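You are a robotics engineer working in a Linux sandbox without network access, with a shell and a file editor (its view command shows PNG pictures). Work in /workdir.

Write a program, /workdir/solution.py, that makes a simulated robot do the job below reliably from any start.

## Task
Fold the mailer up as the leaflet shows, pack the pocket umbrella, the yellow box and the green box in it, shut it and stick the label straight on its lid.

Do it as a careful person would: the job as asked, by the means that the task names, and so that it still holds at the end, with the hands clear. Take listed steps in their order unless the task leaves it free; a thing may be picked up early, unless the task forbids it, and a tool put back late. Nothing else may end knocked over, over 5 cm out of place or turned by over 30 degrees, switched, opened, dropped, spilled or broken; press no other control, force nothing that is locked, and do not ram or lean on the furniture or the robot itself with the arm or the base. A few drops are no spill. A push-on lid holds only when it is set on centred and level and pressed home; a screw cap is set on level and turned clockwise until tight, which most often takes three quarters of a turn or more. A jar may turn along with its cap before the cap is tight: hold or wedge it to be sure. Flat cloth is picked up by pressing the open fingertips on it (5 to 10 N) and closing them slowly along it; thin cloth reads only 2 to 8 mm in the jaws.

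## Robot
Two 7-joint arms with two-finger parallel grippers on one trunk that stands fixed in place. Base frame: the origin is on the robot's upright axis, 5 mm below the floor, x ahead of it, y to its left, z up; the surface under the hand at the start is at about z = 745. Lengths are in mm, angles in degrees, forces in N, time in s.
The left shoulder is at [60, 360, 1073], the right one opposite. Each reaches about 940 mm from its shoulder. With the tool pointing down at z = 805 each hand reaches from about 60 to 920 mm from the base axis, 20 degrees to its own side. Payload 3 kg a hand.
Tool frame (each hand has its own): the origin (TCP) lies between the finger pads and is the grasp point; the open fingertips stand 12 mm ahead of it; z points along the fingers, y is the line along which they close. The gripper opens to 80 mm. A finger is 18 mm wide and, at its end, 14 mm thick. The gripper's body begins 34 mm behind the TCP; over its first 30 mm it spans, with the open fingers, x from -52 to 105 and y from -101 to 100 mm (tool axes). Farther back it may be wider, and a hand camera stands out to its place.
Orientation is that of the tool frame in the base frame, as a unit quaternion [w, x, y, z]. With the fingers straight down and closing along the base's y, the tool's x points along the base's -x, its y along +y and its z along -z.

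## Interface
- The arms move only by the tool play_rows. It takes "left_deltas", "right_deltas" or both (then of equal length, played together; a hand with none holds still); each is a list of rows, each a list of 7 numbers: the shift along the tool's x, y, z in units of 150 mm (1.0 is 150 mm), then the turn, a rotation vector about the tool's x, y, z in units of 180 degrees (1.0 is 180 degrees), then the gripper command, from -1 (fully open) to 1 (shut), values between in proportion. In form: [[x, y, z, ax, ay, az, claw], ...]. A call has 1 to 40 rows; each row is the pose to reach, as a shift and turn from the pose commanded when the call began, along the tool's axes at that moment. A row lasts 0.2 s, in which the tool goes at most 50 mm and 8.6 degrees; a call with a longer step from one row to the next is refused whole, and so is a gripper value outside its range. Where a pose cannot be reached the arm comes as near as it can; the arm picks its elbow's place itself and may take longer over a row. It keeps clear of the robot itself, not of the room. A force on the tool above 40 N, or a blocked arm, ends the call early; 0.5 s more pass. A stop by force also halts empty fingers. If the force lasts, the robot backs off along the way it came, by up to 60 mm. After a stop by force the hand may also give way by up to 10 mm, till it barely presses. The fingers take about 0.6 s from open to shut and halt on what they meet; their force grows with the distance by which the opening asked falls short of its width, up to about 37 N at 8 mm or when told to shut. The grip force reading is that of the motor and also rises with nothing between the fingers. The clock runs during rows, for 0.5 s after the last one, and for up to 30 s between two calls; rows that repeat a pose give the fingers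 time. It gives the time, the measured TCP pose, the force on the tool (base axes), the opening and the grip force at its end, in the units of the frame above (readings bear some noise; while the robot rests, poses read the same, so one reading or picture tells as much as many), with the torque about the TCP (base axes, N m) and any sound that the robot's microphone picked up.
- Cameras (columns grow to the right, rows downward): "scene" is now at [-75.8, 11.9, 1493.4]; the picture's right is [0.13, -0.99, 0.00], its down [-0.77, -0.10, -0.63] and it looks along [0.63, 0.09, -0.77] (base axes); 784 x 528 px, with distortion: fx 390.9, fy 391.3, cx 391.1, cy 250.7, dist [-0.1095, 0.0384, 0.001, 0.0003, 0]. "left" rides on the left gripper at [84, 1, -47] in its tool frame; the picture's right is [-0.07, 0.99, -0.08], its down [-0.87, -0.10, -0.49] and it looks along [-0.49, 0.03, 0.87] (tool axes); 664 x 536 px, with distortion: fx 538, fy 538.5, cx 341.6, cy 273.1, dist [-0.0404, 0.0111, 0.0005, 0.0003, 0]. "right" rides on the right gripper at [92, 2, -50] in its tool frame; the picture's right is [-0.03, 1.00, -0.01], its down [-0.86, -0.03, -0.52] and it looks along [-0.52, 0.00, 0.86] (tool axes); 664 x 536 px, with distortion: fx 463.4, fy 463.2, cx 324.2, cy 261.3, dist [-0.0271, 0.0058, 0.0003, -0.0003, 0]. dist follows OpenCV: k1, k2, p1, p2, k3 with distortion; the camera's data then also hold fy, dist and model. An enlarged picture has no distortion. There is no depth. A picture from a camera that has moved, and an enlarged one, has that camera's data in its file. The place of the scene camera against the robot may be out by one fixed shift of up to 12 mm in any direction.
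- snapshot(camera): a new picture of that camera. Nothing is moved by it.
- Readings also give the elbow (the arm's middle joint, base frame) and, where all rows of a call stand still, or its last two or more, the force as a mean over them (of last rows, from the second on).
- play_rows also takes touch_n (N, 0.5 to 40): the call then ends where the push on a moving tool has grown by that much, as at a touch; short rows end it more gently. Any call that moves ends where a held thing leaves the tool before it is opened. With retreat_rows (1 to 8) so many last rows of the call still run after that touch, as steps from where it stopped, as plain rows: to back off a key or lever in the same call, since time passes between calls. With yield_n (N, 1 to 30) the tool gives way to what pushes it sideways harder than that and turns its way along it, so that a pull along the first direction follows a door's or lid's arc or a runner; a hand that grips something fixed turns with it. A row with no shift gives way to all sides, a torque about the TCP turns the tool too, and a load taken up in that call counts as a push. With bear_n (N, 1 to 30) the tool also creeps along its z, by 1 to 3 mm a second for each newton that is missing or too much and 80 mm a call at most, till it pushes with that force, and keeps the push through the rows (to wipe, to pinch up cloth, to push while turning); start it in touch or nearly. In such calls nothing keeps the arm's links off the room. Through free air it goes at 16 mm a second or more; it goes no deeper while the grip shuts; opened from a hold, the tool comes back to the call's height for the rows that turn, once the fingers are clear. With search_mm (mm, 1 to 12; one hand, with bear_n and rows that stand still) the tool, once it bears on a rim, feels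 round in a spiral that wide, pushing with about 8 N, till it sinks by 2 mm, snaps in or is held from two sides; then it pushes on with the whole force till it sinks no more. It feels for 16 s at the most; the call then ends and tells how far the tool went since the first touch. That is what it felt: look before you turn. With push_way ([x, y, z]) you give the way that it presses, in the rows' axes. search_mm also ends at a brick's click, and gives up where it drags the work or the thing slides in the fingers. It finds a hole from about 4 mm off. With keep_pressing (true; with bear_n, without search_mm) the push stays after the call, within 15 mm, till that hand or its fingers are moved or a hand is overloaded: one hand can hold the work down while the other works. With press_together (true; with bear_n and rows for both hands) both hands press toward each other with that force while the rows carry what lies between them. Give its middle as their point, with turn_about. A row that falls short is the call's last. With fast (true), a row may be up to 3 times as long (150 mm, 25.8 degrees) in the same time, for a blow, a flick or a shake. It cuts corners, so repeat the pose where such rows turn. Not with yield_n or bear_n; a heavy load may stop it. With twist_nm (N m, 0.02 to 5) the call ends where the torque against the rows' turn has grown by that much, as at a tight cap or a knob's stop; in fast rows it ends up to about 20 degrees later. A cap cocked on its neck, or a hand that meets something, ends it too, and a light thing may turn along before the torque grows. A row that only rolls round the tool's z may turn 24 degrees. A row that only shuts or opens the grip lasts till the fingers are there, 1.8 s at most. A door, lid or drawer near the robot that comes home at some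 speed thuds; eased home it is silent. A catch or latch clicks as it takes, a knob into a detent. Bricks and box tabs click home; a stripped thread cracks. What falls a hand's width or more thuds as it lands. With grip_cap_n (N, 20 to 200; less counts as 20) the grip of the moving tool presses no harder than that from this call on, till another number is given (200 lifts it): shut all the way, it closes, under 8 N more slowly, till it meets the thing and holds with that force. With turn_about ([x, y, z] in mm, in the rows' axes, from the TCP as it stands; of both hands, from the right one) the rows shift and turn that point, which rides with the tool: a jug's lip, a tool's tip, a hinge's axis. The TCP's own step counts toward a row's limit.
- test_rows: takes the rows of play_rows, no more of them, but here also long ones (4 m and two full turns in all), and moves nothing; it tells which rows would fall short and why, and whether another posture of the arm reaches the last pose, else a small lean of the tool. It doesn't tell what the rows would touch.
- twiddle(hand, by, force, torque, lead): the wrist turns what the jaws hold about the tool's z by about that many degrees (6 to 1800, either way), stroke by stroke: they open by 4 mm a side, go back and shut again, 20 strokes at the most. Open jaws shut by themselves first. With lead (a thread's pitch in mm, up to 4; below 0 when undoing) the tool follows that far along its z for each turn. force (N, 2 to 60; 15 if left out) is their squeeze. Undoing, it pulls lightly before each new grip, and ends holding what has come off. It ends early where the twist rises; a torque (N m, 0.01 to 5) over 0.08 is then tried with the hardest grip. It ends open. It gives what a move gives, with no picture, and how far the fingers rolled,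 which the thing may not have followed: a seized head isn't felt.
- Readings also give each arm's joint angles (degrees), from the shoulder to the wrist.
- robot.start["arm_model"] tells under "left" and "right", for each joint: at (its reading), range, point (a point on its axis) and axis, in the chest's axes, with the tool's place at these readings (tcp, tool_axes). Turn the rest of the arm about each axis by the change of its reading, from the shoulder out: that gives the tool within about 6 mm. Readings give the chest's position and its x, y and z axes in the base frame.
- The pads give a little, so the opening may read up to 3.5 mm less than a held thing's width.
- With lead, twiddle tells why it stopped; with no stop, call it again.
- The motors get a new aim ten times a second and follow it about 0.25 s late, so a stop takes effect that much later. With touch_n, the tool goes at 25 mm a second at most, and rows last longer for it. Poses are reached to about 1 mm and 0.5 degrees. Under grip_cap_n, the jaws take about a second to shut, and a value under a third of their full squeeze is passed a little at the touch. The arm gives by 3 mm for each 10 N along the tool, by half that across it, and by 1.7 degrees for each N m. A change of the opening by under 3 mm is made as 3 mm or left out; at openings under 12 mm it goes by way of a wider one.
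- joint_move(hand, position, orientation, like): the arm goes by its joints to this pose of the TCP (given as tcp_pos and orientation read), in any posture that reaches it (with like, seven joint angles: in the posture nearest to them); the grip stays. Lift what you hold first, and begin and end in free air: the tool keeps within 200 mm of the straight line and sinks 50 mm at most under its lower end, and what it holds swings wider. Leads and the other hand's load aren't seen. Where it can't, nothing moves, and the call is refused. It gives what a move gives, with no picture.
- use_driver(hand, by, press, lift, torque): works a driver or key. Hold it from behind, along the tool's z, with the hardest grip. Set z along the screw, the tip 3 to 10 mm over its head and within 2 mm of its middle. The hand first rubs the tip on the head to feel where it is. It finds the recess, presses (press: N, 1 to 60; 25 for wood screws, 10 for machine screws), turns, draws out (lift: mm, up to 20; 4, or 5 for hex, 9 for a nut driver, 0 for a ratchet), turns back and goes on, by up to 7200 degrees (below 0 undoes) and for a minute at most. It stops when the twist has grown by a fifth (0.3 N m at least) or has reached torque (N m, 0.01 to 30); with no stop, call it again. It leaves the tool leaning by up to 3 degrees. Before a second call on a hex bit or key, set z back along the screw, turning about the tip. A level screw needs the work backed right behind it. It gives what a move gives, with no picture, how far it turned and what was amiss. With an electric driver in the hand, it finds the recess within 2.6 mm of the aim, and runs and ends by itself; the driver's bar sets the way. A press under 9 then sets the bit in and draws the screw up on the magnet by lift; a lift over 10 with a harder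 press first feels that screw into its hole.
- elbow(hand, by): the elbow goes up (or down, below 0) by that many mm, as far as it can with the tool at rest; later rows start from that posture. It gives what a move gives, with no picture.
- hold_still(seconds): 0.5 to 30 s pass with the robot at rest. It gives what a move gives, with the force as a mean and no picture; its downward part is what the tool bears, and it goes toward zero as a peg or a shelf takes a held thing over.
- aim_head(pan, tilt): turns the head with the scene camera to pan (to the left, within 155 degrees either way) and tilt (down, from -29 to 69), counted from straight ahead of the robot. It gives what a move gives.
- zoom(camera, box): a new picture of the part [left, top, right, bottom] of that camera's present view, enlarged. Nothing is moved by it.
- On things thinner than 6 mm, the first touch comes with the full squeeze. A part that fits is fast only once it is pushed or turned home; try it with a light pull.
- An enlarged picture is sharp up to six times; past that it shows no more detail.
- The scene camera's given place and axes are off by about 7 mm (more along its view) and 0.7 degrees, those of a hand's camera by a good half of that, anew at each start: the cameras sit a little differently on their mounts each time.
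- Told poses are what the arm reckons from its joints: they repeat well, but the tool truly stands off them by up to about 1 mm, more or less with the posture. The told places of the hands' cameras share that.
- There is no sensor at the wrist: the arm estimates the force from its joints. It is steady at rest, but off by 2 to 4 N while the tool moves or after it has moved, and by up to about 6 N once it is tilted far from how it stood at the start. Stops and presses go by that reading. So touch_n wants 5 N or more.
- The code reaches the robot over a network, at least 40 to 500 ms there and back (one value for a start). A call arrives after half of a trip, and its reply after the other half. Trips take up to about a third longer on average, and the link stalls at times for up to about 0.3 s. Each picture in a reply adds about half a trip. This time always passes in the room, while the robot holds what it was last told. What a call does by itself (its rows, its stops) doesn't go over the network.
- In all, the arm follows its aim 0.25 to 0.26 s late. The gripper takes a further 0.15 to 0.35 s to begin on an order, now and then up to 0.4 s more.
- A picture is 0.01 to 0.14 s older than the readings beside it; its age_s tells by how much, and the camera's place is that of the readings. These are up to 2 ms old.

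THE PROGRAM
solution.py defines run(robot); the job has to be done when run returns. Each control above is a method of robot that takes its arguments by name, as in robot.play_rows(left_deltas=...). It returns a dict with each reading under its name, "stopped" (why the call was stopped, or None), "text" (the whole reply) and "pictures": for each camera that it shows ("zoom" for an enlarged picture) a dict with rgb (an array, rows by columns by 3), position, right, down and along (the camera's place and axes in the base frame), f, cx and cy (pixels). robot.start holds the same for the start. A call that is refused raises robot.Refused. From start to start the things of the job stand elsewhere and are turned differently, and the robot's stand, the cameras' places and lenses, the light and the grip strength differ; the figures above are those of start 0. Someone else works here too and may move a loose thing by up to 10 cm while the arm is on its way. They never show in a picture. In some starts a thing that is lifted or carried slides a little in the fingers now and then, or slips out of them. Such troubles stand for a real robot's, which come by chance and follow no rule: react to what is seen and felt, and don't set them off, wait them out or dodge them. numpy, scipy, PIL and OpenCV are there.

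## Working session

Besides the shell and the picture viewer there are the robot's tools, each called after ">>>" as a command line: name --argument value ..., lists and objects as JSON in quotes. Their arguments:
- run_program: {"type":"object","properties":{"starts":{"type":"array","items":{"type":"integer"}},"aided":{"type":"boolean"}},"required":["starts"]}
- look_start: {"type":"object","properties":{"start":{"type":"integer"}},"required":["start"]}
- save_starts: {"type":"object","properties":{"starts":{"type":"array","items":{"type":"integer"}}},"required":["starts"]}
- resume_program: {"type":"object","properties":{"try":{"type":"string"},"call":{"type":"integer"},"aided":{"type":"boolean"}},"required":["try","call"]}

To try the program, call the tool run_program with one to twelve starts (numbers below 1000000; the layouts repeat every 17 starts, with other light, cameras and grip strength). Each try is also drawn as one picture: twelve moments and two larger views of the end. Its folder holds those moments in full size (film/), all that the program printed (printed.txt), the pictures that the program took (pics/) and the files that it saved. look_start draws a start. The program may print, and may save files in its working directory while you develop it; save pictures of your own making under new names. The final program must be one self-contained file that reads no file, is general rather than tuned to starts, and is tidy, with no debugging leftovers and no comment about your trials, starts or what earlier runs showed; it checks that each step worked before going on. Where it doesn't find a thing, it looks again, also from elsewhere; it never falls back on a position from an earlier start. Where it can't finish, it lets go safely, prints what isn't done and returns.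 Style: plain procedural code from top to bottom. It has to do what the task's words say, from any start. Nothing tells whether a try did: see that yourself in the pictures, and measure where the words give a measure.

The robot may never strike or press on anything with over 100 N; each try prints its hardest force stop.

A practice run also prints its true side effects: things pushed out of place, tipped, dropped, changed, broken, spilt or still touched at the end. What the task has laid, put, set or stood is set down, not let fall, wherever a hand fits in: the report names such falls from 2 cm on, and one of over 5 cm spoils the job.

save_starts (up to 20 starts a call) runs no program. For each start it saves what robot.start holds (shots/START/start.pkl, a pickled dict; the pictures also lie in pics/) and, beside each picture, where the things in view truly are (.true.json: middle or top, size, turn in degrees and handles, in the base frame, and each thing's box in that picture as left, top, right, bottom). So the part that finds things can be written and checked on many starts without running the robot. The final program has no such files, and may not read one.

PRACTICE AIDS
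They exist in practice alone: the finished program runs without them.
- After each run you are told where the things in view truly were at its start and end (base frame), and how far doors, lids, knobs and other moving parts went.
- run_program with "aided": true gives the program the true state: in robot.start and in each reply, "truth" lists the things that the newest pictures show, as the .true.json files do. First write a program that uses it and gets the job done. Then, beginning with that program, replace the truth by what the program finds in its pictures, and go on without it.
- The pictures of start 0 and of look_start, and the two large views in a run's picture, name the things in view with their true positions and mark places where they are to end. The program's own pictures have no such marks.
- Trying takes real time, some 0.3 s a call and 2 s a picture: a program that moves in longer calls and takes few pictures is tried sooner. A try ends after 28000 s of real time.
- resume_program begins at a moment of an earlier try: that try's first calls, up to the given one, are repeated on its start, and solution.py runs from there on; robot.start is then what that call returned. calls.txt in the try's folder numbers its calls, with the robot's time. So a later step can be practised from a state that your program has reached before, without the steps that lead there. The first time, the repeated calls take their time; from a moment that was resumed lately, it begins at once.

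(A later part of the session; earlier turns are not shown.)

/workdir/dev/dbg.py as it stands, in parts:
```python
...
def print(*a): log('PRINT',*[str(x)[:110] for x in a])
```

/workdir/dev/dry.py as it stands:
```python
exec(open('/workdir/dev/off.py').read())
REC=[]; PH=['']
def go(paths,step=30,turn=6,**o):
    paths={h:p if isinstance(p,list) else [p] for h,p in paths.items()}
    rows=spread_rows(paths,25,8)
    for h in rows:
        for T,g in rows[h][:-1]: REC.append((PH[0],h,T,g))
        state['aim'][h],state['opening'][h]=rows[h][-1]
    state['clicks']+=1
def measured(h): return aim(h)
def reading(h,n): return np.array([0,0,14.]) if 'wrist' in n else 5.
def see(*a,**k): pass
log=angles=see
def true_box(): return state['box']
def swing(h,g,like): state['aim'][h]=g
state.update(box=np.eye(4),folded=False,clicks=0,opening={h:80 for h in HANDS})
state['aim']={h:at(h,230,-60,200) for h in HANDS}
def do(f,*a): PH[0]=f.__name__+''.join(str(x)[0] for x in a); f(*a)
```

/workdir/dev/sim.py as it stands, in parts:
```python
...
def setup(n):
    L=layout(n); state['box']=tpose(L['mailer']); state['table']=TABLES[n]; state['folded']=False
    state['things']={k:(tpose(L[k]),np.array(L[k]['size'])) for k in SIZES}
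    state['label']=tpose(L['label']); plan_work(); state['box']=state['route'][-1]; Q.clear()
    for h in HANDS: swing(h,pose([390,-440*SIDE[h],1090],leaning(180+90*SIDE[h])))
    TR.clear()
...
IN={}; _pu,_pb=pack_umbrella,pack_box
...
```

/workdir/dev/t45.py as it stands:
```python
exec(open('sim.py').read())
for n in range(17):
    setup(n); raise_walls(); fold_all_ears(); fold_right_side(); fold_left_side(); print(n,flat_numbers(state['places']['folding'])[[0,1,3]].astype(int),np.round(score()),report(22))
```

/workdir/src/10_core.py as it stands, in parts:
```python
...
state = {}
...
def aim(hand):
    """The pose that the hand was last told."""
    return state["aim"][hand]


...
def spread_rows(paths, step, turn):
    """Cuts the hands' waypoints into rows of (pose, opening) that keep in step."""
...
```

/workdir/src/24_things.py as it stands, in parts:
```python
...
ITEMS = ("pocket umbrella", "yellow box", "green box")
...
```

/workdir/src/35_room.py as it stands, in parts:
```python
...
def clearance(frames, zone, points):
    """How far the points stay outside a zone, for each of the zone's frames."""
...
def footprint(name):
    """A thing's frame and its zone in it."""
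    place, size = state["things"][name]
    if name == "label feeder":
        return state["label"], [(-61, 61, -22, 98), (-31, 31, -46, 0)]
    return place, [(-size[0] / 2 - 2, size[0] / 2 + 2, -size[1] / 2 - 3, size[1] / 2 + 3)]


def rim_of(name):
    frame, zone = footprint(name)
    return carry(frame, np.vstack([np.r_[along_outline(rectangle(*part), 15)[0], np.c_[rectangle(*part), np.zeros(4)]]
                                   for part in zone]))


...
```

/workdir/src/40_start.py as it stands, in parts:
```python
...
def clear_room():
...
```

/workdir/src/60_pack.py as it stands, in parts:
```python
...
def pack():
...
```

>>> run_program --starts '[148,144,150,151,152,140,142,146]'

```text
start 148: the program ran to its end; ended at 292 s after 143 calls; force stops 1, the hardest at 49 N; side effects: none; picture: runs/126_start148/film.png
truly, at the start (base frame, mm): mailer middle [644.0, -81.0, 750.0], turned 70.0 degrees; pocket umbrella middle [554.0, 376.0, 762.0], turned -14.0 degrees; mailer inside top [640.0, -79.0, 752.0], turned 70.0 degrees; yellow box middle [574.0, 222.0, 760.0], turned 81.0 degrees; green box middle [447.0, -356.0, 760.0], turned -126.0 degrees; label middle [537.0, -423.0, 824.0], turned -80.0 degrees; label feeder middle [574.0, -416.0, 786.0], turned -80.0 degrees; mailer right lid wing middle [514.0, 89.0, 750.0], turned to 0.0 degrees (shut 90.0, open 0.0); mailer right back ear middle [605.0, 70.0, 750.0], turned to 0.0 degrees (shut 90.0, open 0.0); mailer left inner wall middle [575.0, -265.0, 750.0], turned to 0.0 degrees (shut 90.0, open 0.0); mailer tuck flap middle [396.0, 12.0, 750.0], turned to -0.0 degrees (shut 90.0, open 0.0); mailer lid middle [476.0, -18.0, 750.0], turned to -0.0 degrees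 (shut 90.0, open 0.0); mailer left wall top middle [586.0, -235.0, 750.0], turned to 0.0 degrees (shut 90.0, open 0.0); mailer left outer wall middle [598.0, -205.0, 750.0], turned to 0.0 degrees (shut 90.0, open 0.0); mailer back wall middle [559.0, -49.0, 750.0], turned to -0.0 degrees (shut 90.0, open 0.0); mailer right wall top middle [702.0, 74.0, 750.0], turned to 0.0 degrees (shut 90.0, open 0.0)
truly, at the end (base frame, mm): mailer middle [465.0, 67.0, 804.0], turned -89.0 degrees; pocket umbrella middle [548.0, 445.0, 762.0], turned -14.0 degrees; mailer inside top [469.0, 68.0, 801.0], turned -89.0 degrees; yellow box middle [702.0, 325.0, 760.0], turned 81.0 degrees; green box middle [782.0, -419.0, 760.0], turned -125.0 degrees; label middle [537.0, -423.0, 824.0], turned -80.0 degrees; mailer left front ear middle [408.0, 194.0, 872.0], turned to 0.0 degrees (shut 90.0, open 0.0); mailer left inner wall middle [461.0, 264.0, 803.0], turned to 0.0 degrees (shut 90.0, open 0.0); label feeder middle [574.0, -416.0, 786.0], turned -80.0 degrees; mailer left wall top middle [462.0, 232.0, 803.0], turned to 0.0 degrees (shut 90.0, open 0.0); mailer left outer wall middle [462.0, 200.0, 803.0], turned to -0.2 degrees (shut 90.0, open 0.0); mailer right inner wall middle [469.0, -129.0, 803.0], turned to 0.0 degrees (shut 90.0, open 0.0); mailer front wall middle [409.0, 66.0, 872.0], turned to -25.0 degrees (shut 90.0, open 0.0); mailer right front ear middle [413.0, -61.0, 872.0], turned to 0.1 degrees (shut 90.0, open 0.0); mailer left back ear middle [522.0, 196.0, 751.0], turned to 0.5 degrees (shut 90.0, open 0.0)
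truly, parts that move: mailer right lid wing turns from 90 (shut) to 0 (open) degrees: 0 at the start, 0 to 0.3 on the way, 0.3 at the end; mailer right back ear turns from 90 (shut) to 0 (open) degrees: 0 at the start, 0 to 0.9 on the way, 0.9 at the end; mailer left inner wall turns from 90 (shut) to 0 (open) degrees: 0 at the start, 0 to 0 on the way, 0 at the end; mailer tuck flap turns from 90 (shut) to 0 (open) degrees: -0 at the start, -0 to -0 on the way, 0 at the end; mailer lid turns from 90 (shut) to 0 (open) degrees: -0 at the start, -0 to 1.6 on the way, 1 at the end; mailer left wall top turns from 90 (shut) to 0 (open) degrees: 0 at the start, 0 to 0 on the way, 0 at the end; mailer left outer wall turns from 90 (shut) to 0 (open) degrees: 0 at the start, -0.7 to 0.4 on the way, -0.2 at the end; mailer back wall turns from 90 (shut) to 0 (open) degrees: -0 at the start, -0 to 73.7 on the way, 58.3 at the end
Stopped: the right arm stopped: stopped in row 19 (right hand): the force on the tool passed its limit at 49 N (the readings are from after the stop); the commanded pose is now the measured one. Not done: raise the front and back walls, fold the ears in, fold the right side, fold the left side, pack the items, shut the lid, lay the label on the lid, press the label on.

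start 144: the program ran to its end; ended at 898 s after 439 calls; force stops 0; side effects: none; picture: runs/126_start144/film.png
truly, at the start (base frame, mm): mailer middle [424.0, -41.0, 732.0], turned -76.0 degrees; pocket umbrella middle [516.0, 371.0, 743.0], turned 130.0 degrees; mailer inside top [428.0, -40.0, 734.0], turned -76.0 degrees; yellow box middle [290.0, 270.0, 741.0], turned -67.0 degrees; green box middle [353.0, -289.0, 742.0], turned 146.0 degrees; label middle [626.0, -342.0, 806.0], turned -96.0 degrees; mailer right inner wall middle [473.0, -232.0, 732.0], turned to 0.0 degrees (shut 90.0, open 0.0); mailer right wall top middle [465.0, -201.0, 732.0], turned to 0.0 degrees (shut 90.0, open 0.0); mailer right outer wall middle [457.0, -170.0, 732.0], turned to 0.0 degrees (shut 90.0, open 0.0); mailer right front ear middle [369.0, -186.0, 732.0], turned to -0.0 degrees (shut 90.0, open 0.0); mailer right back ear middle [542.0, -143.0, 732.0], turned to 0.0 degrees (shut 90.0, open 0.0); label feeder middle [664.0, -346.0, 768.0], turned -96.0 degrees; mailer front wall middle [337.0, -63.0, 732.0], turned to 0.0 degrees (shut 90.0, open 0.0); mailer left lid wing middle [572.0, 113.0, 732.0], turned to 0.0 degrees (shut 90.0, open 0.0); mailer right lid wing middle [627.0, -107.0, 732.0], turned to 0.0 degrees (shut 90.0, open 0.0); mailer back wall middle [512.0, -19.0, 732.0], turned to -0.0 degrees (shut 90.0, open 0.0)
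truly, at the end (base frame, mm): label middle [520.0, -26.0, 790.0], turned -91.0 degrees; label feeder middle [664.0, -346.0, 768.0], turned -96.0 degrees
truly, parts that move: mailer right inner wall turns from 90 (shut) to 0 (open) degrees: 0 at the start, 0 to 103.1 on the way, 89.6 at the end; mailer right wall top turns from 90 (shut) to 0 (open) degrees: 0 at the start, 0 to 99.3 on the way, 89.7 at the end; mailer right outer wall turns from 90 (shut) to 0 (open) degrees: 0 at the start, 0 to 90.5 on the way, 89.5 at the end; mailer right front ear turns from 90 (shut) to 0 (open) degrees: -0 at the start, -0 to 157 on the way, 89.5 at the end; mailer right back ear turns from 90 (shut) to 0 (open) degrees: 0 at the start, 0 to 156 on the way, 89.5 at the end; mailer front wall turns from 90 (shut) to 0 (open) degrees: 0 at the start, 0 to 89.6 on the way, 89.3 at the end; mailer left lid wing turns from 90 (shut) to 0 (open) degrees: 0 at the start, -0.7 to 119.1 on the way, 88.9 at the end; mailer right lid wing turns from 90 (shut) to 0 (open) degrees: 0 at the start, 0 to 122 on the way, 88.9 at the end
The mailer is folded, packed, shut and labelled.

start 150: the program ran to its end; ended at 968 s after 432 calls; force stops 0; side effects: none; picture: runs/126_start150/film.png
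truly, at the start (base frame, mm): mailer middle [429.0, -67.0, 748.0], turned -90.0 degrees; pocket umbrella middle [711.0, 260.0, 760.0], turned 83.0 degrees; mailer inside top [433.0, -67.0, 750.0], turned -90.0 degrees; yellow box middle [376.0, -401.0, 758.0], turned 104.0 degrees; green box middle [483.0, 343.0, 759.0], turned 50.0 degrees; label middle [503.0, -400.0, 822.0], turned -118.0 degrees; label feeder middle [537.0, -418.0, 784.0], turned -118.0 degrees; mailer right inner wall middle [430.0, -264.0, 748.0], turned to 0.0 degrees (shut 90.0, open 0.0); mailer right back ear middle [519.0, -194.0, 748.0], turned to 0.0 degrees (shut 90.0, open 0.0); mailer right wall top middle [430.0, -232.0, 748.0], turned to 0.0 degrees (shut 90.0, open 0.0); mailer left back ear middle [518.0, 60.0, 748.0], turned to 0.0 degrees (shut 90.0, open 0.0); mailer right outer wall middle [430.0, -200.0, 748.0], turned to 0.0 degrees (shut 90.0, open 0.0); mailer left inner wall middle [428.0, 130.0, 748.0], turned to 0.0 degrees (shut 90.0, open 0.0); mailer right lid wing middle [610.0, -180.0, 748.0], turned to 0.0 degrees (shut 90.0, open 0.0); mailer left lid wing middle [609.0, 47.0, 748.0], turned to 0.0 degrees (shut 90.0, open 0.0); mailer left wall top middle [428.0, 98.0, 748.0], turned to 0.0 degrees (shut 90.0, open 0.0)
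truly, at the end (base frame, mm): label middle [515.0, -30.0, 806.0], turned -93.0 degrees; label feeder middle [537.0, -418.0, 784.0], turned -118.0 degrees
truly, parts that move: mailer right inner wall turns from 90 (shut) to 0 (open) degrees: 0 at the start, 0 to 108 on the way, 89.8 at the end; mailer right back ear turns from 90 (shut) to 0 (open) degrees: 0 at the start, 0 to 154.8 on the way, 89.5 at the end; mailer right wall top turns from 90 (shut) to 0 (open) degrees: 0 at the start, 0 to 99.2 on the way, 89.5 at the end; mailer left back ear turns from 90 (shut) to 0 (open) degrees: 0 at the start, 0 to 155.7 on the way, 89.5 at the end; mailer right outer wall turns from 90 (shut) to 0 (open) degrees: 0 at the start, -0.4 to 90.5 on the way, 89.5 at the end; mailer left inner wall turns from 90 (shut) to 0 (open) degrees: 0 at the start, 0 to 105.6 on the way, 89.3 at the end; mailer right lid wing turns from 90 (shut) to 0 (open) degrees: 0 at the start, 0 to 120.2 on the way, 88.9 at the end; mailer left lid wing turns from 90 (shut) to 0 (open) degrees: 0 at the start, -0.8 to 118.9 on the way, 88.9 at the end
The mailer is folded, packed, shut and labelled.

start 151: the program ran to its end; ended at 907 s after 421 calls; force stops 0; side effects: none; picture: runs/126_start151/film.png
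truly, at the start (base frame, mm): mailer middle [533.0, 74.0, 734.0], turned -84.0 degrees; pocket umbrella middle [733.0, 348.0, 745.0], turned -75.0 degrees; mailer inside top [537.0, 74.0, 735.0], turned -84.0 degrees; yellow box middle [611.0, -193.0, 744.0], turned 61.0 degrees; green box middle [427.0, 300.0, 745.0], turned 76.0 degrees; label middle [691.0, -352.0, 807.0], turned -93.0 degrees; mailer left inner wall middle [512.0, 269.0, 734.0], turned to 0.0 degrees (shut 90.0, open 0.0); mailer left wall top middle [515.0, 238.0, 734.0], turned to 0.0 degrees (shut 90.0, open 0.0); mailer left back ear middle [608.0, 210.0, 734.0], turned to 0.0 degrees (shut 90.0, open 0.0); mailer left outer wall middle [519.0, 206.0, 734.0], turned to 0.0 degrees (shut 90.0, open 0.0); mailer left lid wing middle [701.0, 206.0, 734.0], turned to 0.0 degrees (shut 90.0, open 0.0); mailer left front ear middle [431.0, 191.0, 734.0], turned to -0.0 degrees (shut 90.0, open 0.0); mailer back wall middle [623.0, 83.0, 734.0], turned to -0.0 degrees (shut 90.0, open 0.0); mailer right back ear middle [635.0, -43.0, 734.0], turned to 0.0 degrees (shut 90.0, open 0.0); mailer right inner wall middle [553.0, -122.0, 734.0], turned to 0.0 degrees (shut 90.0, open 0.0); mailer right wall top middle [550.0, -90.0, 734.0], turned to 0.0 degrees (shut 90.0, open 0.0)
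truly, at the end (base frame, mm): label middle [517.0, -26.0, 791.0], turned -91.0 degrees
truly, parts that move: mailer left inner wall turns from 90 (shut) to 0 (open) degrees: 0 at the start, 0 to 106.5 on the way, 89.9 at the end; mailer left wall top turns from 90 (shut) to 0 (open) degrees: 0 at the start, 0 to 99.2 on the way, 89.4 at the end; mailer left back ear turns from 90 (shut) to 0 (open) degrees: 0 at the start, 0 to 157.6 on the way, 89.5 at the end; mailer left outer wall turns from 90 (shut) to 0 (open) degrees: 0 at the start, 0 to 90.5 on the way, 89.5 at the end; mailer left lid wing turns from 90 (shut) to 0 (open) degrees: 0 at the start, -0.8 to 119.2 on the way, 88.9 at the end; mailer left front ear turns from 90 (shut) to 0 (open) degrees: -0 at the start, -0 to 157 on the way, 89.5 at the end; mailer back wall turns from 90 (shut) to 0 (open) degrees: -0 at the start, -0 to 91.3 on the way, 90.7 at the end; mailer right back ear turns from 90 (shut) to 0 (open) degrees: 0 at the start, 0 to 155.7 on the way, 89.5 at the end
The mailer is folded, packed, shut and labelled.

start 152: the program ran to its end; ended at 219 s after 142 calls; force stops 0; side effects: pocket umbrella was let fall 2 cm into its place; picture: runs/126_start152/film.png
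truly, at the start (base frame, mm): mailer middle [478.0, -62.0, 739.0], turned -60.0 degrees; pocket umbrella middle [548.0, 335.0, 750.0], turned 126.0 degrees; mailer inside top [481.0, -60.0, 740.0], turned -60.0 degrees; yellow box middle [476.0, -403.0, 749.0], turned 175.0 degrees; green box middle [513.0, 198.0, 749.0], turned -43.0 degrees; label middle [593.0, -342.0, 812.0], turned -63.0 degrees; mailer left lid wing middle [576.0, 127.0, 739.0], turned to 0.0 degrees (shut 90.0, open 0.0); mailer left back ear middle [490.0, 93.0, 739.0], turned to 0.0 degrees (shut 90.0, open 0.0); label feeder middle [627.0, -325.0, 775.0], turned -63.0 degrees; mailer lid middle [632.0, 29.0, 739.0], turned to -0.0 degrees (shut 90.0, open 0.0); mailer left inner wall middle [378.0, 107.0, 739.0], turned to 0.0 degrees (shut 90.0, open 0.0); mailer left wall top middle [394.0, 80.0, 739.0], turned to 0.0 degrees (shut 90.0, open 0.0); mailer left outer wall middle [410.0, 52.0, 739.0], turned to 0.0 degrees (shut 90.0, open 0.0); mailer tuck flap middle [706.0, 72.0, 739.0], turned to -0.0 degrees (shut 90.0, open 0.0); mailer right inner wall middle [577.0, -232.0, 739.0], turned to 0.0 degrees (shut 90.0, open 0.0); mailer back wall middle [556.0, -16.0, 739.0], turned to -0.0 degrees (shut 90.0, open 0.0)
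truly, at the end (base frame, mm): mailer middle [478.0, -62.0, 739.0], turned -60.0 degrees; pocket umbrella middle [598.0, 406.0, 766.0], turned 121.0 degrees; mailer inside top [481.0, -60.0, 740.0], turned -60.0 degrees; yellow box middle [449.0, -472.0, 749.0], turned 175.0 degrees; green box middle [652.0, 361.0, 749.0], turned -38.0 degrees; label middle [593.0, -342.0, 812.0], turned -63.0 degrees; label feeder middle [627.0, -325.0, 775.0], turned -63.0 degrees; mailer right front ear middle [465.0, -217.0, 739.0], turned to 0.0 degrees (shut 90.0, open 0.0); mailer right inner wall middle [577.0, -232.0, 739.0], turned to -0.0 degrees (shut 90.0, open 0.0)
truly, parts that move: mailer left lid wing turns from 90 (shut) to 0 (open) degrees: 0 at the start, 0 to 0 on the way, 0 at the end; mailer left back ear turns from 90 (shut) to 0 (open) degrees: 0 at the start, 0 to 0 on the way, 0 at the end; mailer lid turns from 90 (shut) to 0 (open) degrees: -0 at the start, -0 to -0 on the way, 0 at the end; mailer left inner wall turns from 90 (shut) to 0 (open) degrees: 0 at the start, 0 to 0 on the way, -0 at the end; mailer left wall top turns from 90 (shut) to 0 (open) degrees: 0 at the start, 0 to 0 on the way, -0 at the end; mailer left outer wall turns from 90 (shut) to 0 (open) degrees: 0 at the start, 0 to 0 on the way, 0 at the end; mailer tuck flap turns from 90 (shut) to 0 (open) degrees: -0 at the start, -0 to -0 on the way, -0 at the end; mailer right inner wall turns from 90 (shut) to 0 (open) degrees: 0 at the start, 0 to 0 on the way, -0 at the end
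Trying again: the left arm stopped: stopped in row 10 (left hand): the held thing left the tool; the commanded pose is now the measured one.
Trying again: the green box was not found.
Stopped: the green box was not found. Not done: make room, turn the blank, raise the front and back walls, fold the ears in, fold the right side, fold the left side, pack the items, shut the lid, lay the label on the lid, press the label on.

start 140: the program ran to its end; ended at 251 s after 133 calls; force stops 0; side effects: none; picture: runs/126_start140/film.png
truly, at the start (base frame, mm): mailer middle [504.0, 141.0, 744.0], turned -97.0 degrees; pocket umbrella middle [662.0, 352.0, 755.0], turned -125.0 degrees; mailer inside top [508.0, 140.0, 745.0], turned -97.0 degrees; yellow box middle [433.0, -137.0, 753.0], turned 158.0 degrees; green box middle [441.0, 425.0, 754.0], turned -64.0 degrees; label middle [566.0, -255.0, 817.0], turned -107.0 degrees; label feeder middle [602.0, -266.0, 780.0], turned -107.0 degrees; mailer left front ear middle [431.0, 277.0, 744.0], turned to -0.0 degrees (shut 90.0, open 0.0); mailer right lid wing middle [671.0, 7.0, 744.0], turned to 0.0 degrees (shut 90.0, open 0.0); mailer left inner wall middle [527.0, 336.0, 744.0], turned to 0.0 degrees (shut 90.0, open 0.0); mailer left wall top middle [524.0, 304.0, 744.0], turned to 0.0 degrees (shut 90.0, open 0.0); mailer right back ear middle [578.0, 4.0, 744.0], turned to 0.0 degrees (shut 90.0, open 0.0); mailer left outer wall middle [520.0, 272.0, 744.0], turned to -0.0 degrees (shut 90.0, open 0.0); mailer right inner wall middle [481.0, -55.0, 744.0], turned to 0.0 degrees (shut 90.0, open 0.0); mailer right wall top middle [485.0, -23.0, 744.0], turned to 0.0 degrees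 (shut 90.0, open 0.0); mailer front wall middle [415.0, 151.0, 744.0], turned to 0.0 degrees (shut 90.0, open 0.0)
truly, at the end (base frame, mm): mailer middle [538.0, 105.0, 744.0], turned -102.0 degrees; pocket umbrella middle [690.0, 526.0, 755.0], turned -125.0 degrees; mailer inside top [542.0, 104.0, 745.0], turned -102.0 degrees; yellow box middle [439.0, -428.0, 753.0], turned 158.0 degrees; green box middle [441.0, 425.0, 754.0], turned -64.0 degrees; label middle [566.0, -255.0, 817.0], turned -107.0 degrees; mailer left front ear middle [503.0, 219.0, 782.0], turned to 79.0 degrees (shut 90.0, open 0.0); label feeder middle [602.0, -266.0, 780.0], turned -107.0 degrees; mailer left inner wall middle [578.0, 297.0, 744.0], turned to 0.0 degrees (shut 90.0, open 0.0); tin lid middle [400.0, -822.0, 902.0], turned 180.0 degrees; mailer left wall top middle [571.0, 266.0, 744.0], turned to 0.1 degrees (shut 90.0, open 0.0); mailer left outer wall middle [565.0, 235.0, 744.0], turned to 0.1 degrees (shut 90.0, open 0.0); grease tin middle [400.0, -822.0, 877.0], turned 180.0 degrees
truly, parts that move: mailer left front ear turns from 90 (shut) to 0 (open) degrees: -0 at the start, -0 to 159.4 on the way, 79 at the end; mailer right lid wing turns from 90 (shut) to 0 (open) degrees: 0 at the start, 0 to 0.5 on the way, 0.5 at the end; mailer left inner wall turns from 90 (shut) to 0 (open) degrees: 0 at the start, 0 to 0 on the way, 0 at the end; mailer left wall top turns from 90 (shut) to 0 (open) degrees: 0 at the start, 0 to 0.1 on the way, 0.1 at the end; mailer right back ear turns from 90 (shut) to 0 (open) degrees: 0 at the start, 0 to 153 on the way, 78.1 at the end; mailer left outer wall turns from 90 (shut) to 0 (open) degrees: -0 at the start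, -0 to 0.3 on the way, 0.1 at the end; mailer right inner wall turns from 90 (shut) to 0 (open) degrees: 0 at the start, 0 to 0 on the way, 0 at the end; mailer right wall top turns from 90 (shut) to 0 (open) degrees: 0 at the start, 0 to 0 on the way, 0 at the end
Stopped: the right arm stopped: out of reach. Not done: fold the ears in, fold the right side, fold the left side, pack the items, shut the lid, lay the label on the lid, press the label on.

start 142: the program ran to its end; ended at 833 s after 433 calls; force stops 0; side effects: none; picture: runs/126_start142/film.png
truly, at the start (base frame, mm): mailer middle [528.0, -36.0, 751.0], turned -25.0 degrees; pocket umbrella middle [555.0, 336.0, 763.0], turned 100.0 degrees; mailer inside top [530.0, -32.0, 753.0], turned -25.0 degrees; yellow box middle [526.0, -251.0, 761.0], turned -72.0 degrees; green box middle [448.0, 327.0, 761.0], turned -53.0 degrees; label middle [624.0, -331.0, 825.0], turned -70.0 degrees; label feeder middle [660.0, -317.0, 787.0], turned -70.0 degrees; mailer right front ear middle [605.0, -171.0, 751.0], turned to -0.0 degrees (shut 90.0, open 0.0); mailer front wall middle [490.0, -118.0, 751.0], turned to 0.0 degrees (shut 90.0, open 0.0); mailer right outer wall middle [648.0, -93.0, 751.0], turned to 0.0 degrees (shut 90.0, open 0.0); mailer right wall top middle [677.0, -106.0, 751.0], turned to 0.0 degrees (shut 90.0, open 0.0); mailer right inner wall middle [706.0, -120.0, 751.0], turned to 0.0 degrees (shut 90.0, open 0.0); mailer tuck flap middle [641.0, 203.0, 751.0], turned to -0.0 degrees (shut 90.0, open 0.0); mailer right back ear middle [681.0, -10.0, 751.0], turned to 0.0 degrees (shut 90.0, open 0.0); mailer left lid wing middle [503.0, 176.0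, 751.0], turned to 0.0 degrees (shut 90.0, open 0.0); mailer lid middle [605.0, 126.0, 751.0], turned to -0.0 degrees (shut 90.0, open 0.0)
truly, at the end (base frame, mm): label middle [520.0, -20.0, 809.0], turned -92.0 degrees; label feeder middle [660.0, -317.0, 787.0], turned -70.0 degrees
truly, parts that move: mailer right front ear turns from 90 (shut) to 0 (open) degrees: -0 at the start, -0 to 159.2 on the way, 89.5 at the end; mailer front wall turns from 90 (shut) to 0 (open) degrees: 0 at the start, 0 to 89.5 on the way, 89.4 at the end; mailer right outer wall turns from 90 (shut) to 0 (open) degrees: 0 at the start, -0.1 to 90.5 on the way, 89.5 at the end; mailer right wall top turns from 90 (shut) to 0 (open) degrees: 0 at the start, 0 to 99.4 on the way, 89.4 at the end; mailer right inner wall turns from 90 (shut) to 0 (open) degrees: 0 at the start, 0 to 107 on the way, 89.9 at the end; mailer tuck flap turns from 90 (shut) to 0 (open) degrees: -0 at the start, -1 to 114.6 on the way, 88 at the end; mailer right back ear turns from 90 (shut) to 0 (open) degrees: 0 at the start, 0 to 157.9 on the way, 89.5 at the end; mailer left lid wing turns from 90 (shut) to 0 (open) degrees: 0 at the start, -0.4 to 119.9 on the way, 88.9 at the end
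The mailer is folded, packed, shut and labelled.

start 146: the program ran to its end; ended at 509 s after 211 calls; force stops 0; side effects: none; picture: runs/126_start146/film.png
truly, at the start (base frame, mm): mailer middle [406.0, 46.0, 748.0], turned -75.0 degrees; pocket umbrella middle [410.0, 414.0, 760.0], turned -107.0 degrees; mailer inside top [410.0, 47.0, 750.0], turned -75.0 degrees; yellow box middle [516.0, 348.0, 758.0], turned 144.0 degrees; green box middle [302.0, -269.0, 759.0], turned -22.0 degrees; label middle [381.0, -331.0, 822.0], turned -113.0 degrees; mailer left lid wing middle [550.0, 204.0, 748.0], turned to 0.0 degrees (shut 90.0, open 0.0); mailer left back ear middle [458.0, 193.0, 748.0], turned to 0.0 degrees (shut 90.0, open 0.0); mailer left inner wall middle [354.0, 236.0, 748.0], turned to 0.0 degrees (shut 90.0, open 0.0); mailer left wall top middle [362.0, 205.0, 748.0], turned to 0.0 degrees (shut 90.0, open 0.0); mailer left outer wall middle [371.0, 174.0, 748.0], turned to 0.0 degrees (shut 90.0, open 0.0); mailer lid middle [579.0, 94.0, 748.0], turned to -0.0 degrees (shut 90.0, open 0.0); mailer tuck flap middle [661.0, 117.0, 748.0], turned to -0.0 degrees (shut 90.0, open 0.0); mailer right inner wall middle [458.0, -143.0, 748.0], turned to 0.0 degrees (shut 90.0, open 0.0); mailer right back ear middle [526.0, -53.0, 748.0], turned to 0.0 degrees (shut 90.0, open 0.0); mailer right wall top middle [450.0, -113.0, 748.0], turned to 0.0 degrees (shut 90.0, open 0.0)
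truly, at the end (base frame, mm): mailer middle [531.0, 36.0, 748.0], turned -86.0 degrees; pocket umbrella middle [410.0, 414.0, 760.0], turned -107.0 degrees; mailer inside top [535.0, 36.0, 750.0], turned -86.0 degrees; yellow box middle [544.0, 439.0, 758.0], turned 144.0 degrees; green box middle [662.0, 364.0, 759.0], turned -22.0 degrees; label middle [381.0, -331.0, 822.0], turned -113.0 degrees; label feeder middle [416.0, -346.0, 784.0], turned -113.0 degrees; mailer left lid wing middle [588.0, 154.0, 867.0], turned to 0.5 degrees (shut 90.0, open 0.0); mailer left wall top middle [521.0, 175.0, 797.0], turned to 38.3 degrees (shut 90.0, open 0.0); mailer left inner wall middle [523.0, 147.0, 807.0], turned to 76.1 degrees (shut 90.0, open 0.0); mailer left outer wall middle [523.0, 157.0, 771.0], turned to 51.6 degrees (shut 90.0, open 0.0); mailer left front ear middle [489.0, 135.0, 777.0], turned to 85.4 degrees (shut 90.0, open 0.0)
truly, parts that move: mailer left lid wing turns from 90 (shut) to 0 (open) degrees: 0 at the start, 0 to 0.5 on the way, 0.5 at the end; mailer left back ear turns from 90 (shut) to 0 (open) degrees: 0 at the start, 0 to 159 on the way, 85.4 at the end; mailer left inner wall turns from 90 (shut) to 0 (open) degrees: 0 at the start, 0 to 135.9 on the way, 76.1 at the end; mailer left wall top turns from 90 (shut) to 0 (open) degrees: 0 at the start, 0 to 70.5 on the way, 38.3 at the end; mailer left outer wall turns from 90 (shut) to 0 (open) degrees: 0 at the start, 0 to 90.6 on the way, 51.6 at the end; mailer lid turns from 90 (shut) to 0 (open) degrees: -0 at the start, -0.9 to 3.4 on the way, 0 at the end; mailer tuck flap turns from 90 (shut) to 0 (open) degrees: -0 at the start, -0 to 1.1 on the way, 1.1 at the end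; mailer right inner wall turns from 90 (shut) to 0 (open) degrees: 0 at the start, 0 to 104.4 on the way, 89.8 at the end
Stopped: the tabs did not click. Not done: fold the left side, pack the items, shut the lid, lay the label on the lid, press the label on.
```

```bash
cd /workdir && tail -n 5 runs/126_*/printed.txt | cut -c1-250
```

```text
==> runs/126_start140/printed.txt <==
Stopped: the right arm stopped: out of reach. Not done: fold the ears in, fold the right side, fold the left side, pack the items, shut the lid, lay the label on the lid, press the label on.

==> runs/126_start142/printed.txt <==
The mailer is folded, packed, shut and labelled.

==> runs/126_start144/printed.txt <==
The mailer is folded, packed, shut and labelled.

==> runs/126_start146/printed.txt <==
Stopped: the tabs did not click. Not done: fold the left side, pack the items, shut the lid, lay the label on the lid, press the label on.

==> runs/126_start148/printed.txt <==
Stopped: the right arm stopped: stopped in row 19 (right hand): the force on the tool passed its limit at 49 N (the readings are from after the stop); the commanded pose is now the measured one. Not done: raise the front and back walls, fold the ears

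==> runs/126_start150/printed.txt <==
The mailer is folded, packed, shut and labelled.

==> runs/126_start151/printed.txt <==
The mailer is folded, packed, shut and labelled.

==> runs/126_start152/printed.txt <==
Trying again: the left arm stopped: stopped in row 10 (left hand): the held thing left the tool; the commanded pose is now the measured one.
Trying again: the green box was not found.
Stopped: the green box was not found. Not done: make room, turn the blank, raise the front and back walls, fold the ears in, fold the right side, fold the left side, pack the items, shut the lid, lay the label on the lid, press the label on.
```

```bash
cd /workdir; ls runs/126_start152/pics | grep png | tr '\n' ' '; ls runs/126_start152/film; sed -n 112,133p runs/126_start140/calls.txt | tr '\n' ';'; cd dev; python3 t45.py | cut -c1-250
```

```text
000_left.png 000_right.png 000_scene.png 005_scene.png 006_zoom.png 007_zoom.png 012_left.png 014_left.png 017_left.png 025_right.png 028_right.png 030_right.png 037_scene.png 038_left.png 039_right.png 040_scene.png 041_zoom.png 042_scene.png 043_zoom.png 044_scene.png 045_zoom.png 046_scene.png 047_zoom.png 048_zoom.png 052_left.png 053_zoom.png 055_left.png 071_right.png 072_zoom.png 074_right.png 090_left.png 091_zoom.png 093_left.png 109_scene.png 110_zoom.png 113_left.png 114_zoom.png 115_scene.png 118_left.png 119_scene.png 121_left.png 122_scene.png 125_left.png 126_scene.png 135_scene.png 136_left.png 137_scene.png 138_right.png 139_scene.png 141_left.png 142_scene.png 145_right.png 146_scene.png 149_left.png 150_scene.png 155_right.png 156_scene.png 00_0s.png
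01_22s.png
02_42s.png
03_64s.png
04_72s.png
05_91s.png
06_116s.png
07_138s.png
08_161s.png
09_182s.png
10_186s.png
11_219s.png
112 208.3 s play_rows;113 210.5 s joint_move;114 212.2 s play_rows;115 213.8 s play_rows;116 215.2 s play_rows;117 216.1 s play_rows;118 217.3 s play_rows;119 219.5 s play_rows;120 223.7 s joint_move;121 226.5 s play_rows;122 228.1 s play_rows;123 231.1 s play_rows;124 234.7 s play_rows;125 236.5 s play_rows;126 237.9 s play_rows;127 239.6 s play_rows;128 241.0 s play_rows;129 241.9 s play_rows;130 243.3 s play_rows;131 244.1 s play_rows;132 246.0 s joint_move;133 250.6 s joint_move;Traceback (most recent call last):
  File "/workdir/dev/t45.py", line 3, in <module>
    setup(n); raise_walls(); fold_all_ears(); fold_right_side(); fold_left_side(); print(n,flat_numbers(state['places']['folding'])[[0,1,3]].astype(int),np.round(score()),report(22))
                                              ~~~~~~~~~~~~~~~^^
  File "<string>", line 238, in fold_right_side
  File "<string>", line 135, in crease_door
  File "<string>", line 98, in inspect
  File "<string>", line 99, in fit_mailer
  File "<string>", line 72, in mailer_edges
  File "<string>", line 61, in on_silhouette
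TypeError: 'NoneType' object is not subscriptable
```

View /workdir/runs/126_start152/film.png

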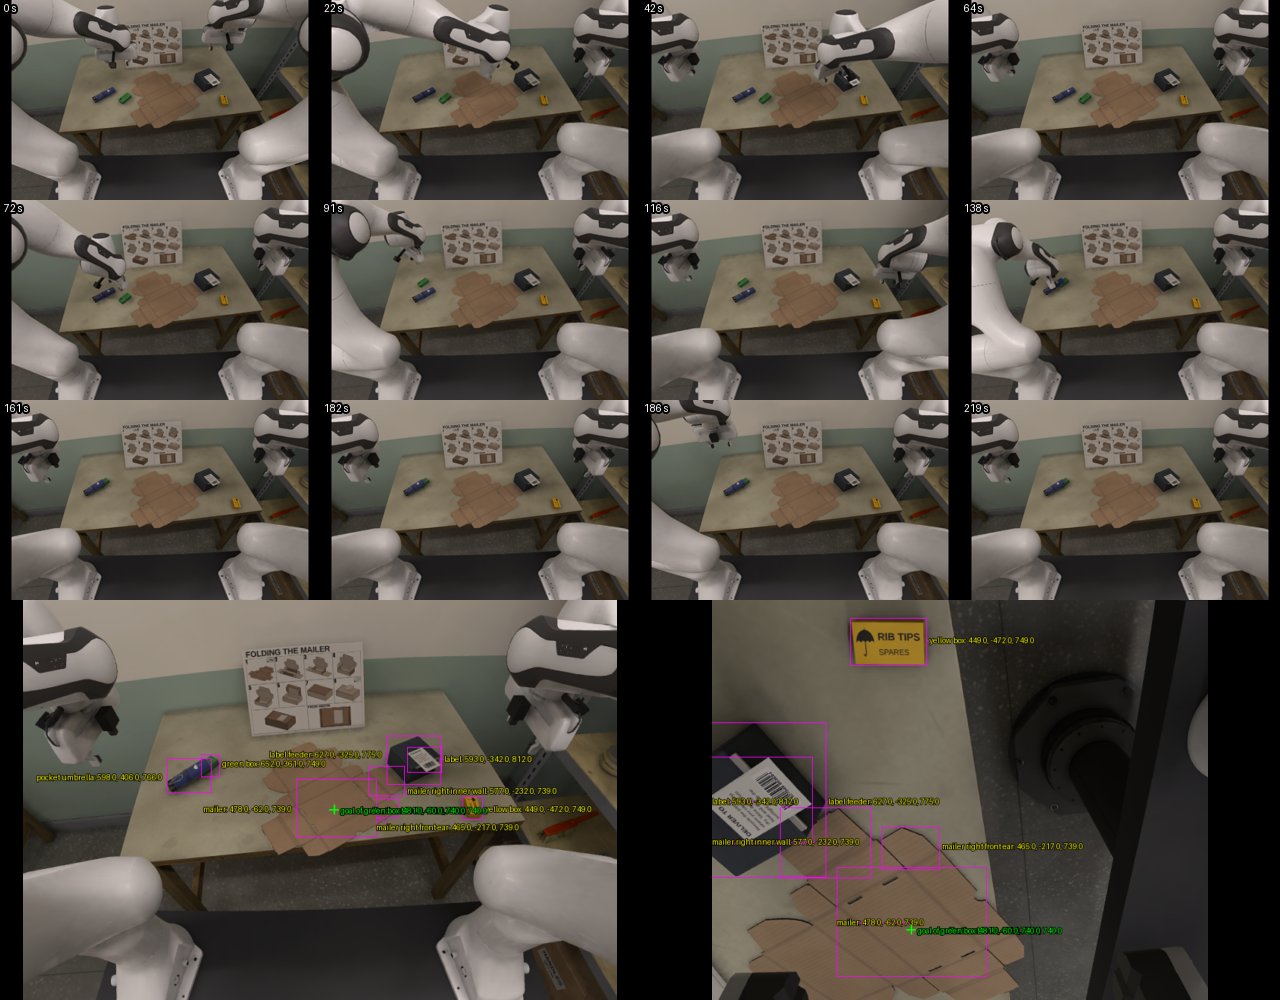

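```bash
cd /workdir/dev; cat >> sim.py <<'E'
def inspect(f,l,s=0): return {**f,'back wall':88}
E
python3 t45.py | cut -c1-250; cat > t54.py <<'E'
exec(open('sim.py').read())
_lo=lift_over; S=[]
def lift_over(hand,name,goal):
    w=_lo(hand,name,goal); rel=inv(aim(hand))@state['things'][name][0]
    fr=np.array([r[0]@rel for r in spread_rows({hand:w},25,6)[hand]])
    c=np.min([clearance(fr,footprint(name)[1],rim_of(o)) for o in state['things'] if o!=name and o in ITEMS]+[np.full(len(fr),99)],0)
    f=clearance(fr,footprint(name)[1],rim_of('label feeder'))
    S.append(f"{sys._getframe(1).f_code.co_name[0]}{name[0].upper()} {(c<0).sum()}/{(f<0).sum()}/{len(c)}"); return w
for n in range(17):
    S.clear(); IN.clear(); setup(n); state['box']=state['route'][0]; clear_room(); state['box']=state['places']['packing']; state['folded']=True
    left_behind=lambda n:False
    pack(); print(n,' | '.join(S))
E
python3 t54.py
```

```text
0 [526  53 -85] [30. 11.  4.  0.] {}
1 [518  28 -89] [30. 13.  4.  0.] {}
2 [ 514   38 -100] [20. 15.  4.  0.] {'roll_sideR gap': 20}
3 [529  79 -89] [30. 12.  4.  0.] {}
4 [518  99 -95] [24. 11.  4.  0.] {}
5 [517   0 -89] [30. 16.  4.  0.] {}
6 [521  48 -89] [33. 12.  4.  0.] {}
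7 [524  24 -89] [34. 15.  4.  0.] {}
8 [518   5 -89] [34.  8.  4.  0.] {}
9 [544 162 -89] [22. 11.  4.  0.] {'roll_sideR gap': 21}
10 [525  37 -85] [31. 13.  4.  0.] {}
11 [ 473  197 -100] [12.  4.  4.  0.] {'fold_earsL lj4': 3, 'fold_earsL gap': 12}
12 [522  44 -89] [29. 13.  4.  0.] {}
13 [573   5 -89] [19. 22.  4.  0.] {'raise_wallsR hgap': 8, 'raise_wallsR gap': 18, 'raise_wallsL hgap': 7}
14 [517  56 -95] [26. 13.  4.  0.] {}
15 [517   1 -89] [33. 16.  4.  0.] {}
16 [510  46 -89] [34. 11.  4.  0.] {}
0 pG 0/0/7 | pY 0/0/9 | bP 0/0/23 | bY 0/0/17 | bG 0/0/17
1 pP 4/0/13 | bP 7/0/17 | bY 0/0/15 | bG 0/0/14
2 pG 0/0/15 | pY 0/0/11 | bP 0/0/11 | bY 0/0/19 | bG 0/0/17
3 pG 0/0/7 | pP 6/0/13 | bP 4/0/23 | bY 0/0/9 | bG 0/0/13
4 pG 0/0/7 | pY 0/0/9 | pP 0/0/9 | bP 0/0/28 | bY 0/0/11 | bG 0/0/13
5 pG 0/0/7 | pY 0/0/9 | pP 0/0/9 | bP 0/0/13 | bY 0/0/11 | bG 0/0/13
6 pG 0/0/11 | pY 0/0/13 | pP 0/0/11 | bP 0/0/13 | bY 0/0/11 | bG 0/0/15
7 pG 0/0/15 | pY 0/0/11 | bP 0/0/13 | bY 0/0/15 | bG 0/0/13
8 pG 0/0/9 | pY 0/0/16 | pP 0/0/7 | bP 0/0/11 | bY 0/0/13 | bG 0/0/9
9 pG 0/0/7 | pY 0/0/9 | pP 0/0/9 | bP 0/0/9 | bY 0/0/9 | bG 0/0/21
10 pG 0/0/35 | pY 0/0/7 | bP 0/0/11 | bY 0/0/17 | bG 0/0/17
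11 pG 0/8/23 | pP 0/0/7 | bP 0/0/13 | bY 0/0/16 | bG 0/7/17
12 pG 0/9/21 | pY 0/0/11 | pP 0/0/7 | bP 0/0/17 | bY 0/0/13 | bG 0/3/19
13 pG 0/0/11 | bP 3/0/13 | bY 0/0/15 | bG 0/0/15
14 pG 0/0/7 | pY 0/0/13 | pP 0/0/9 | bP 0/0/13 | bY 0/0/19 | bG 0/0/9
15 pG 0/0/9 | pY 0/0/15 | bP 0/0/13 | bY 0/0/13 | bG 0/0/9
16 pG 5/0/13 | pY 0/0/7 | pP 5/0/13 | bP 5/0/15 | bY 0/0/13 | bG 0/0/21
```

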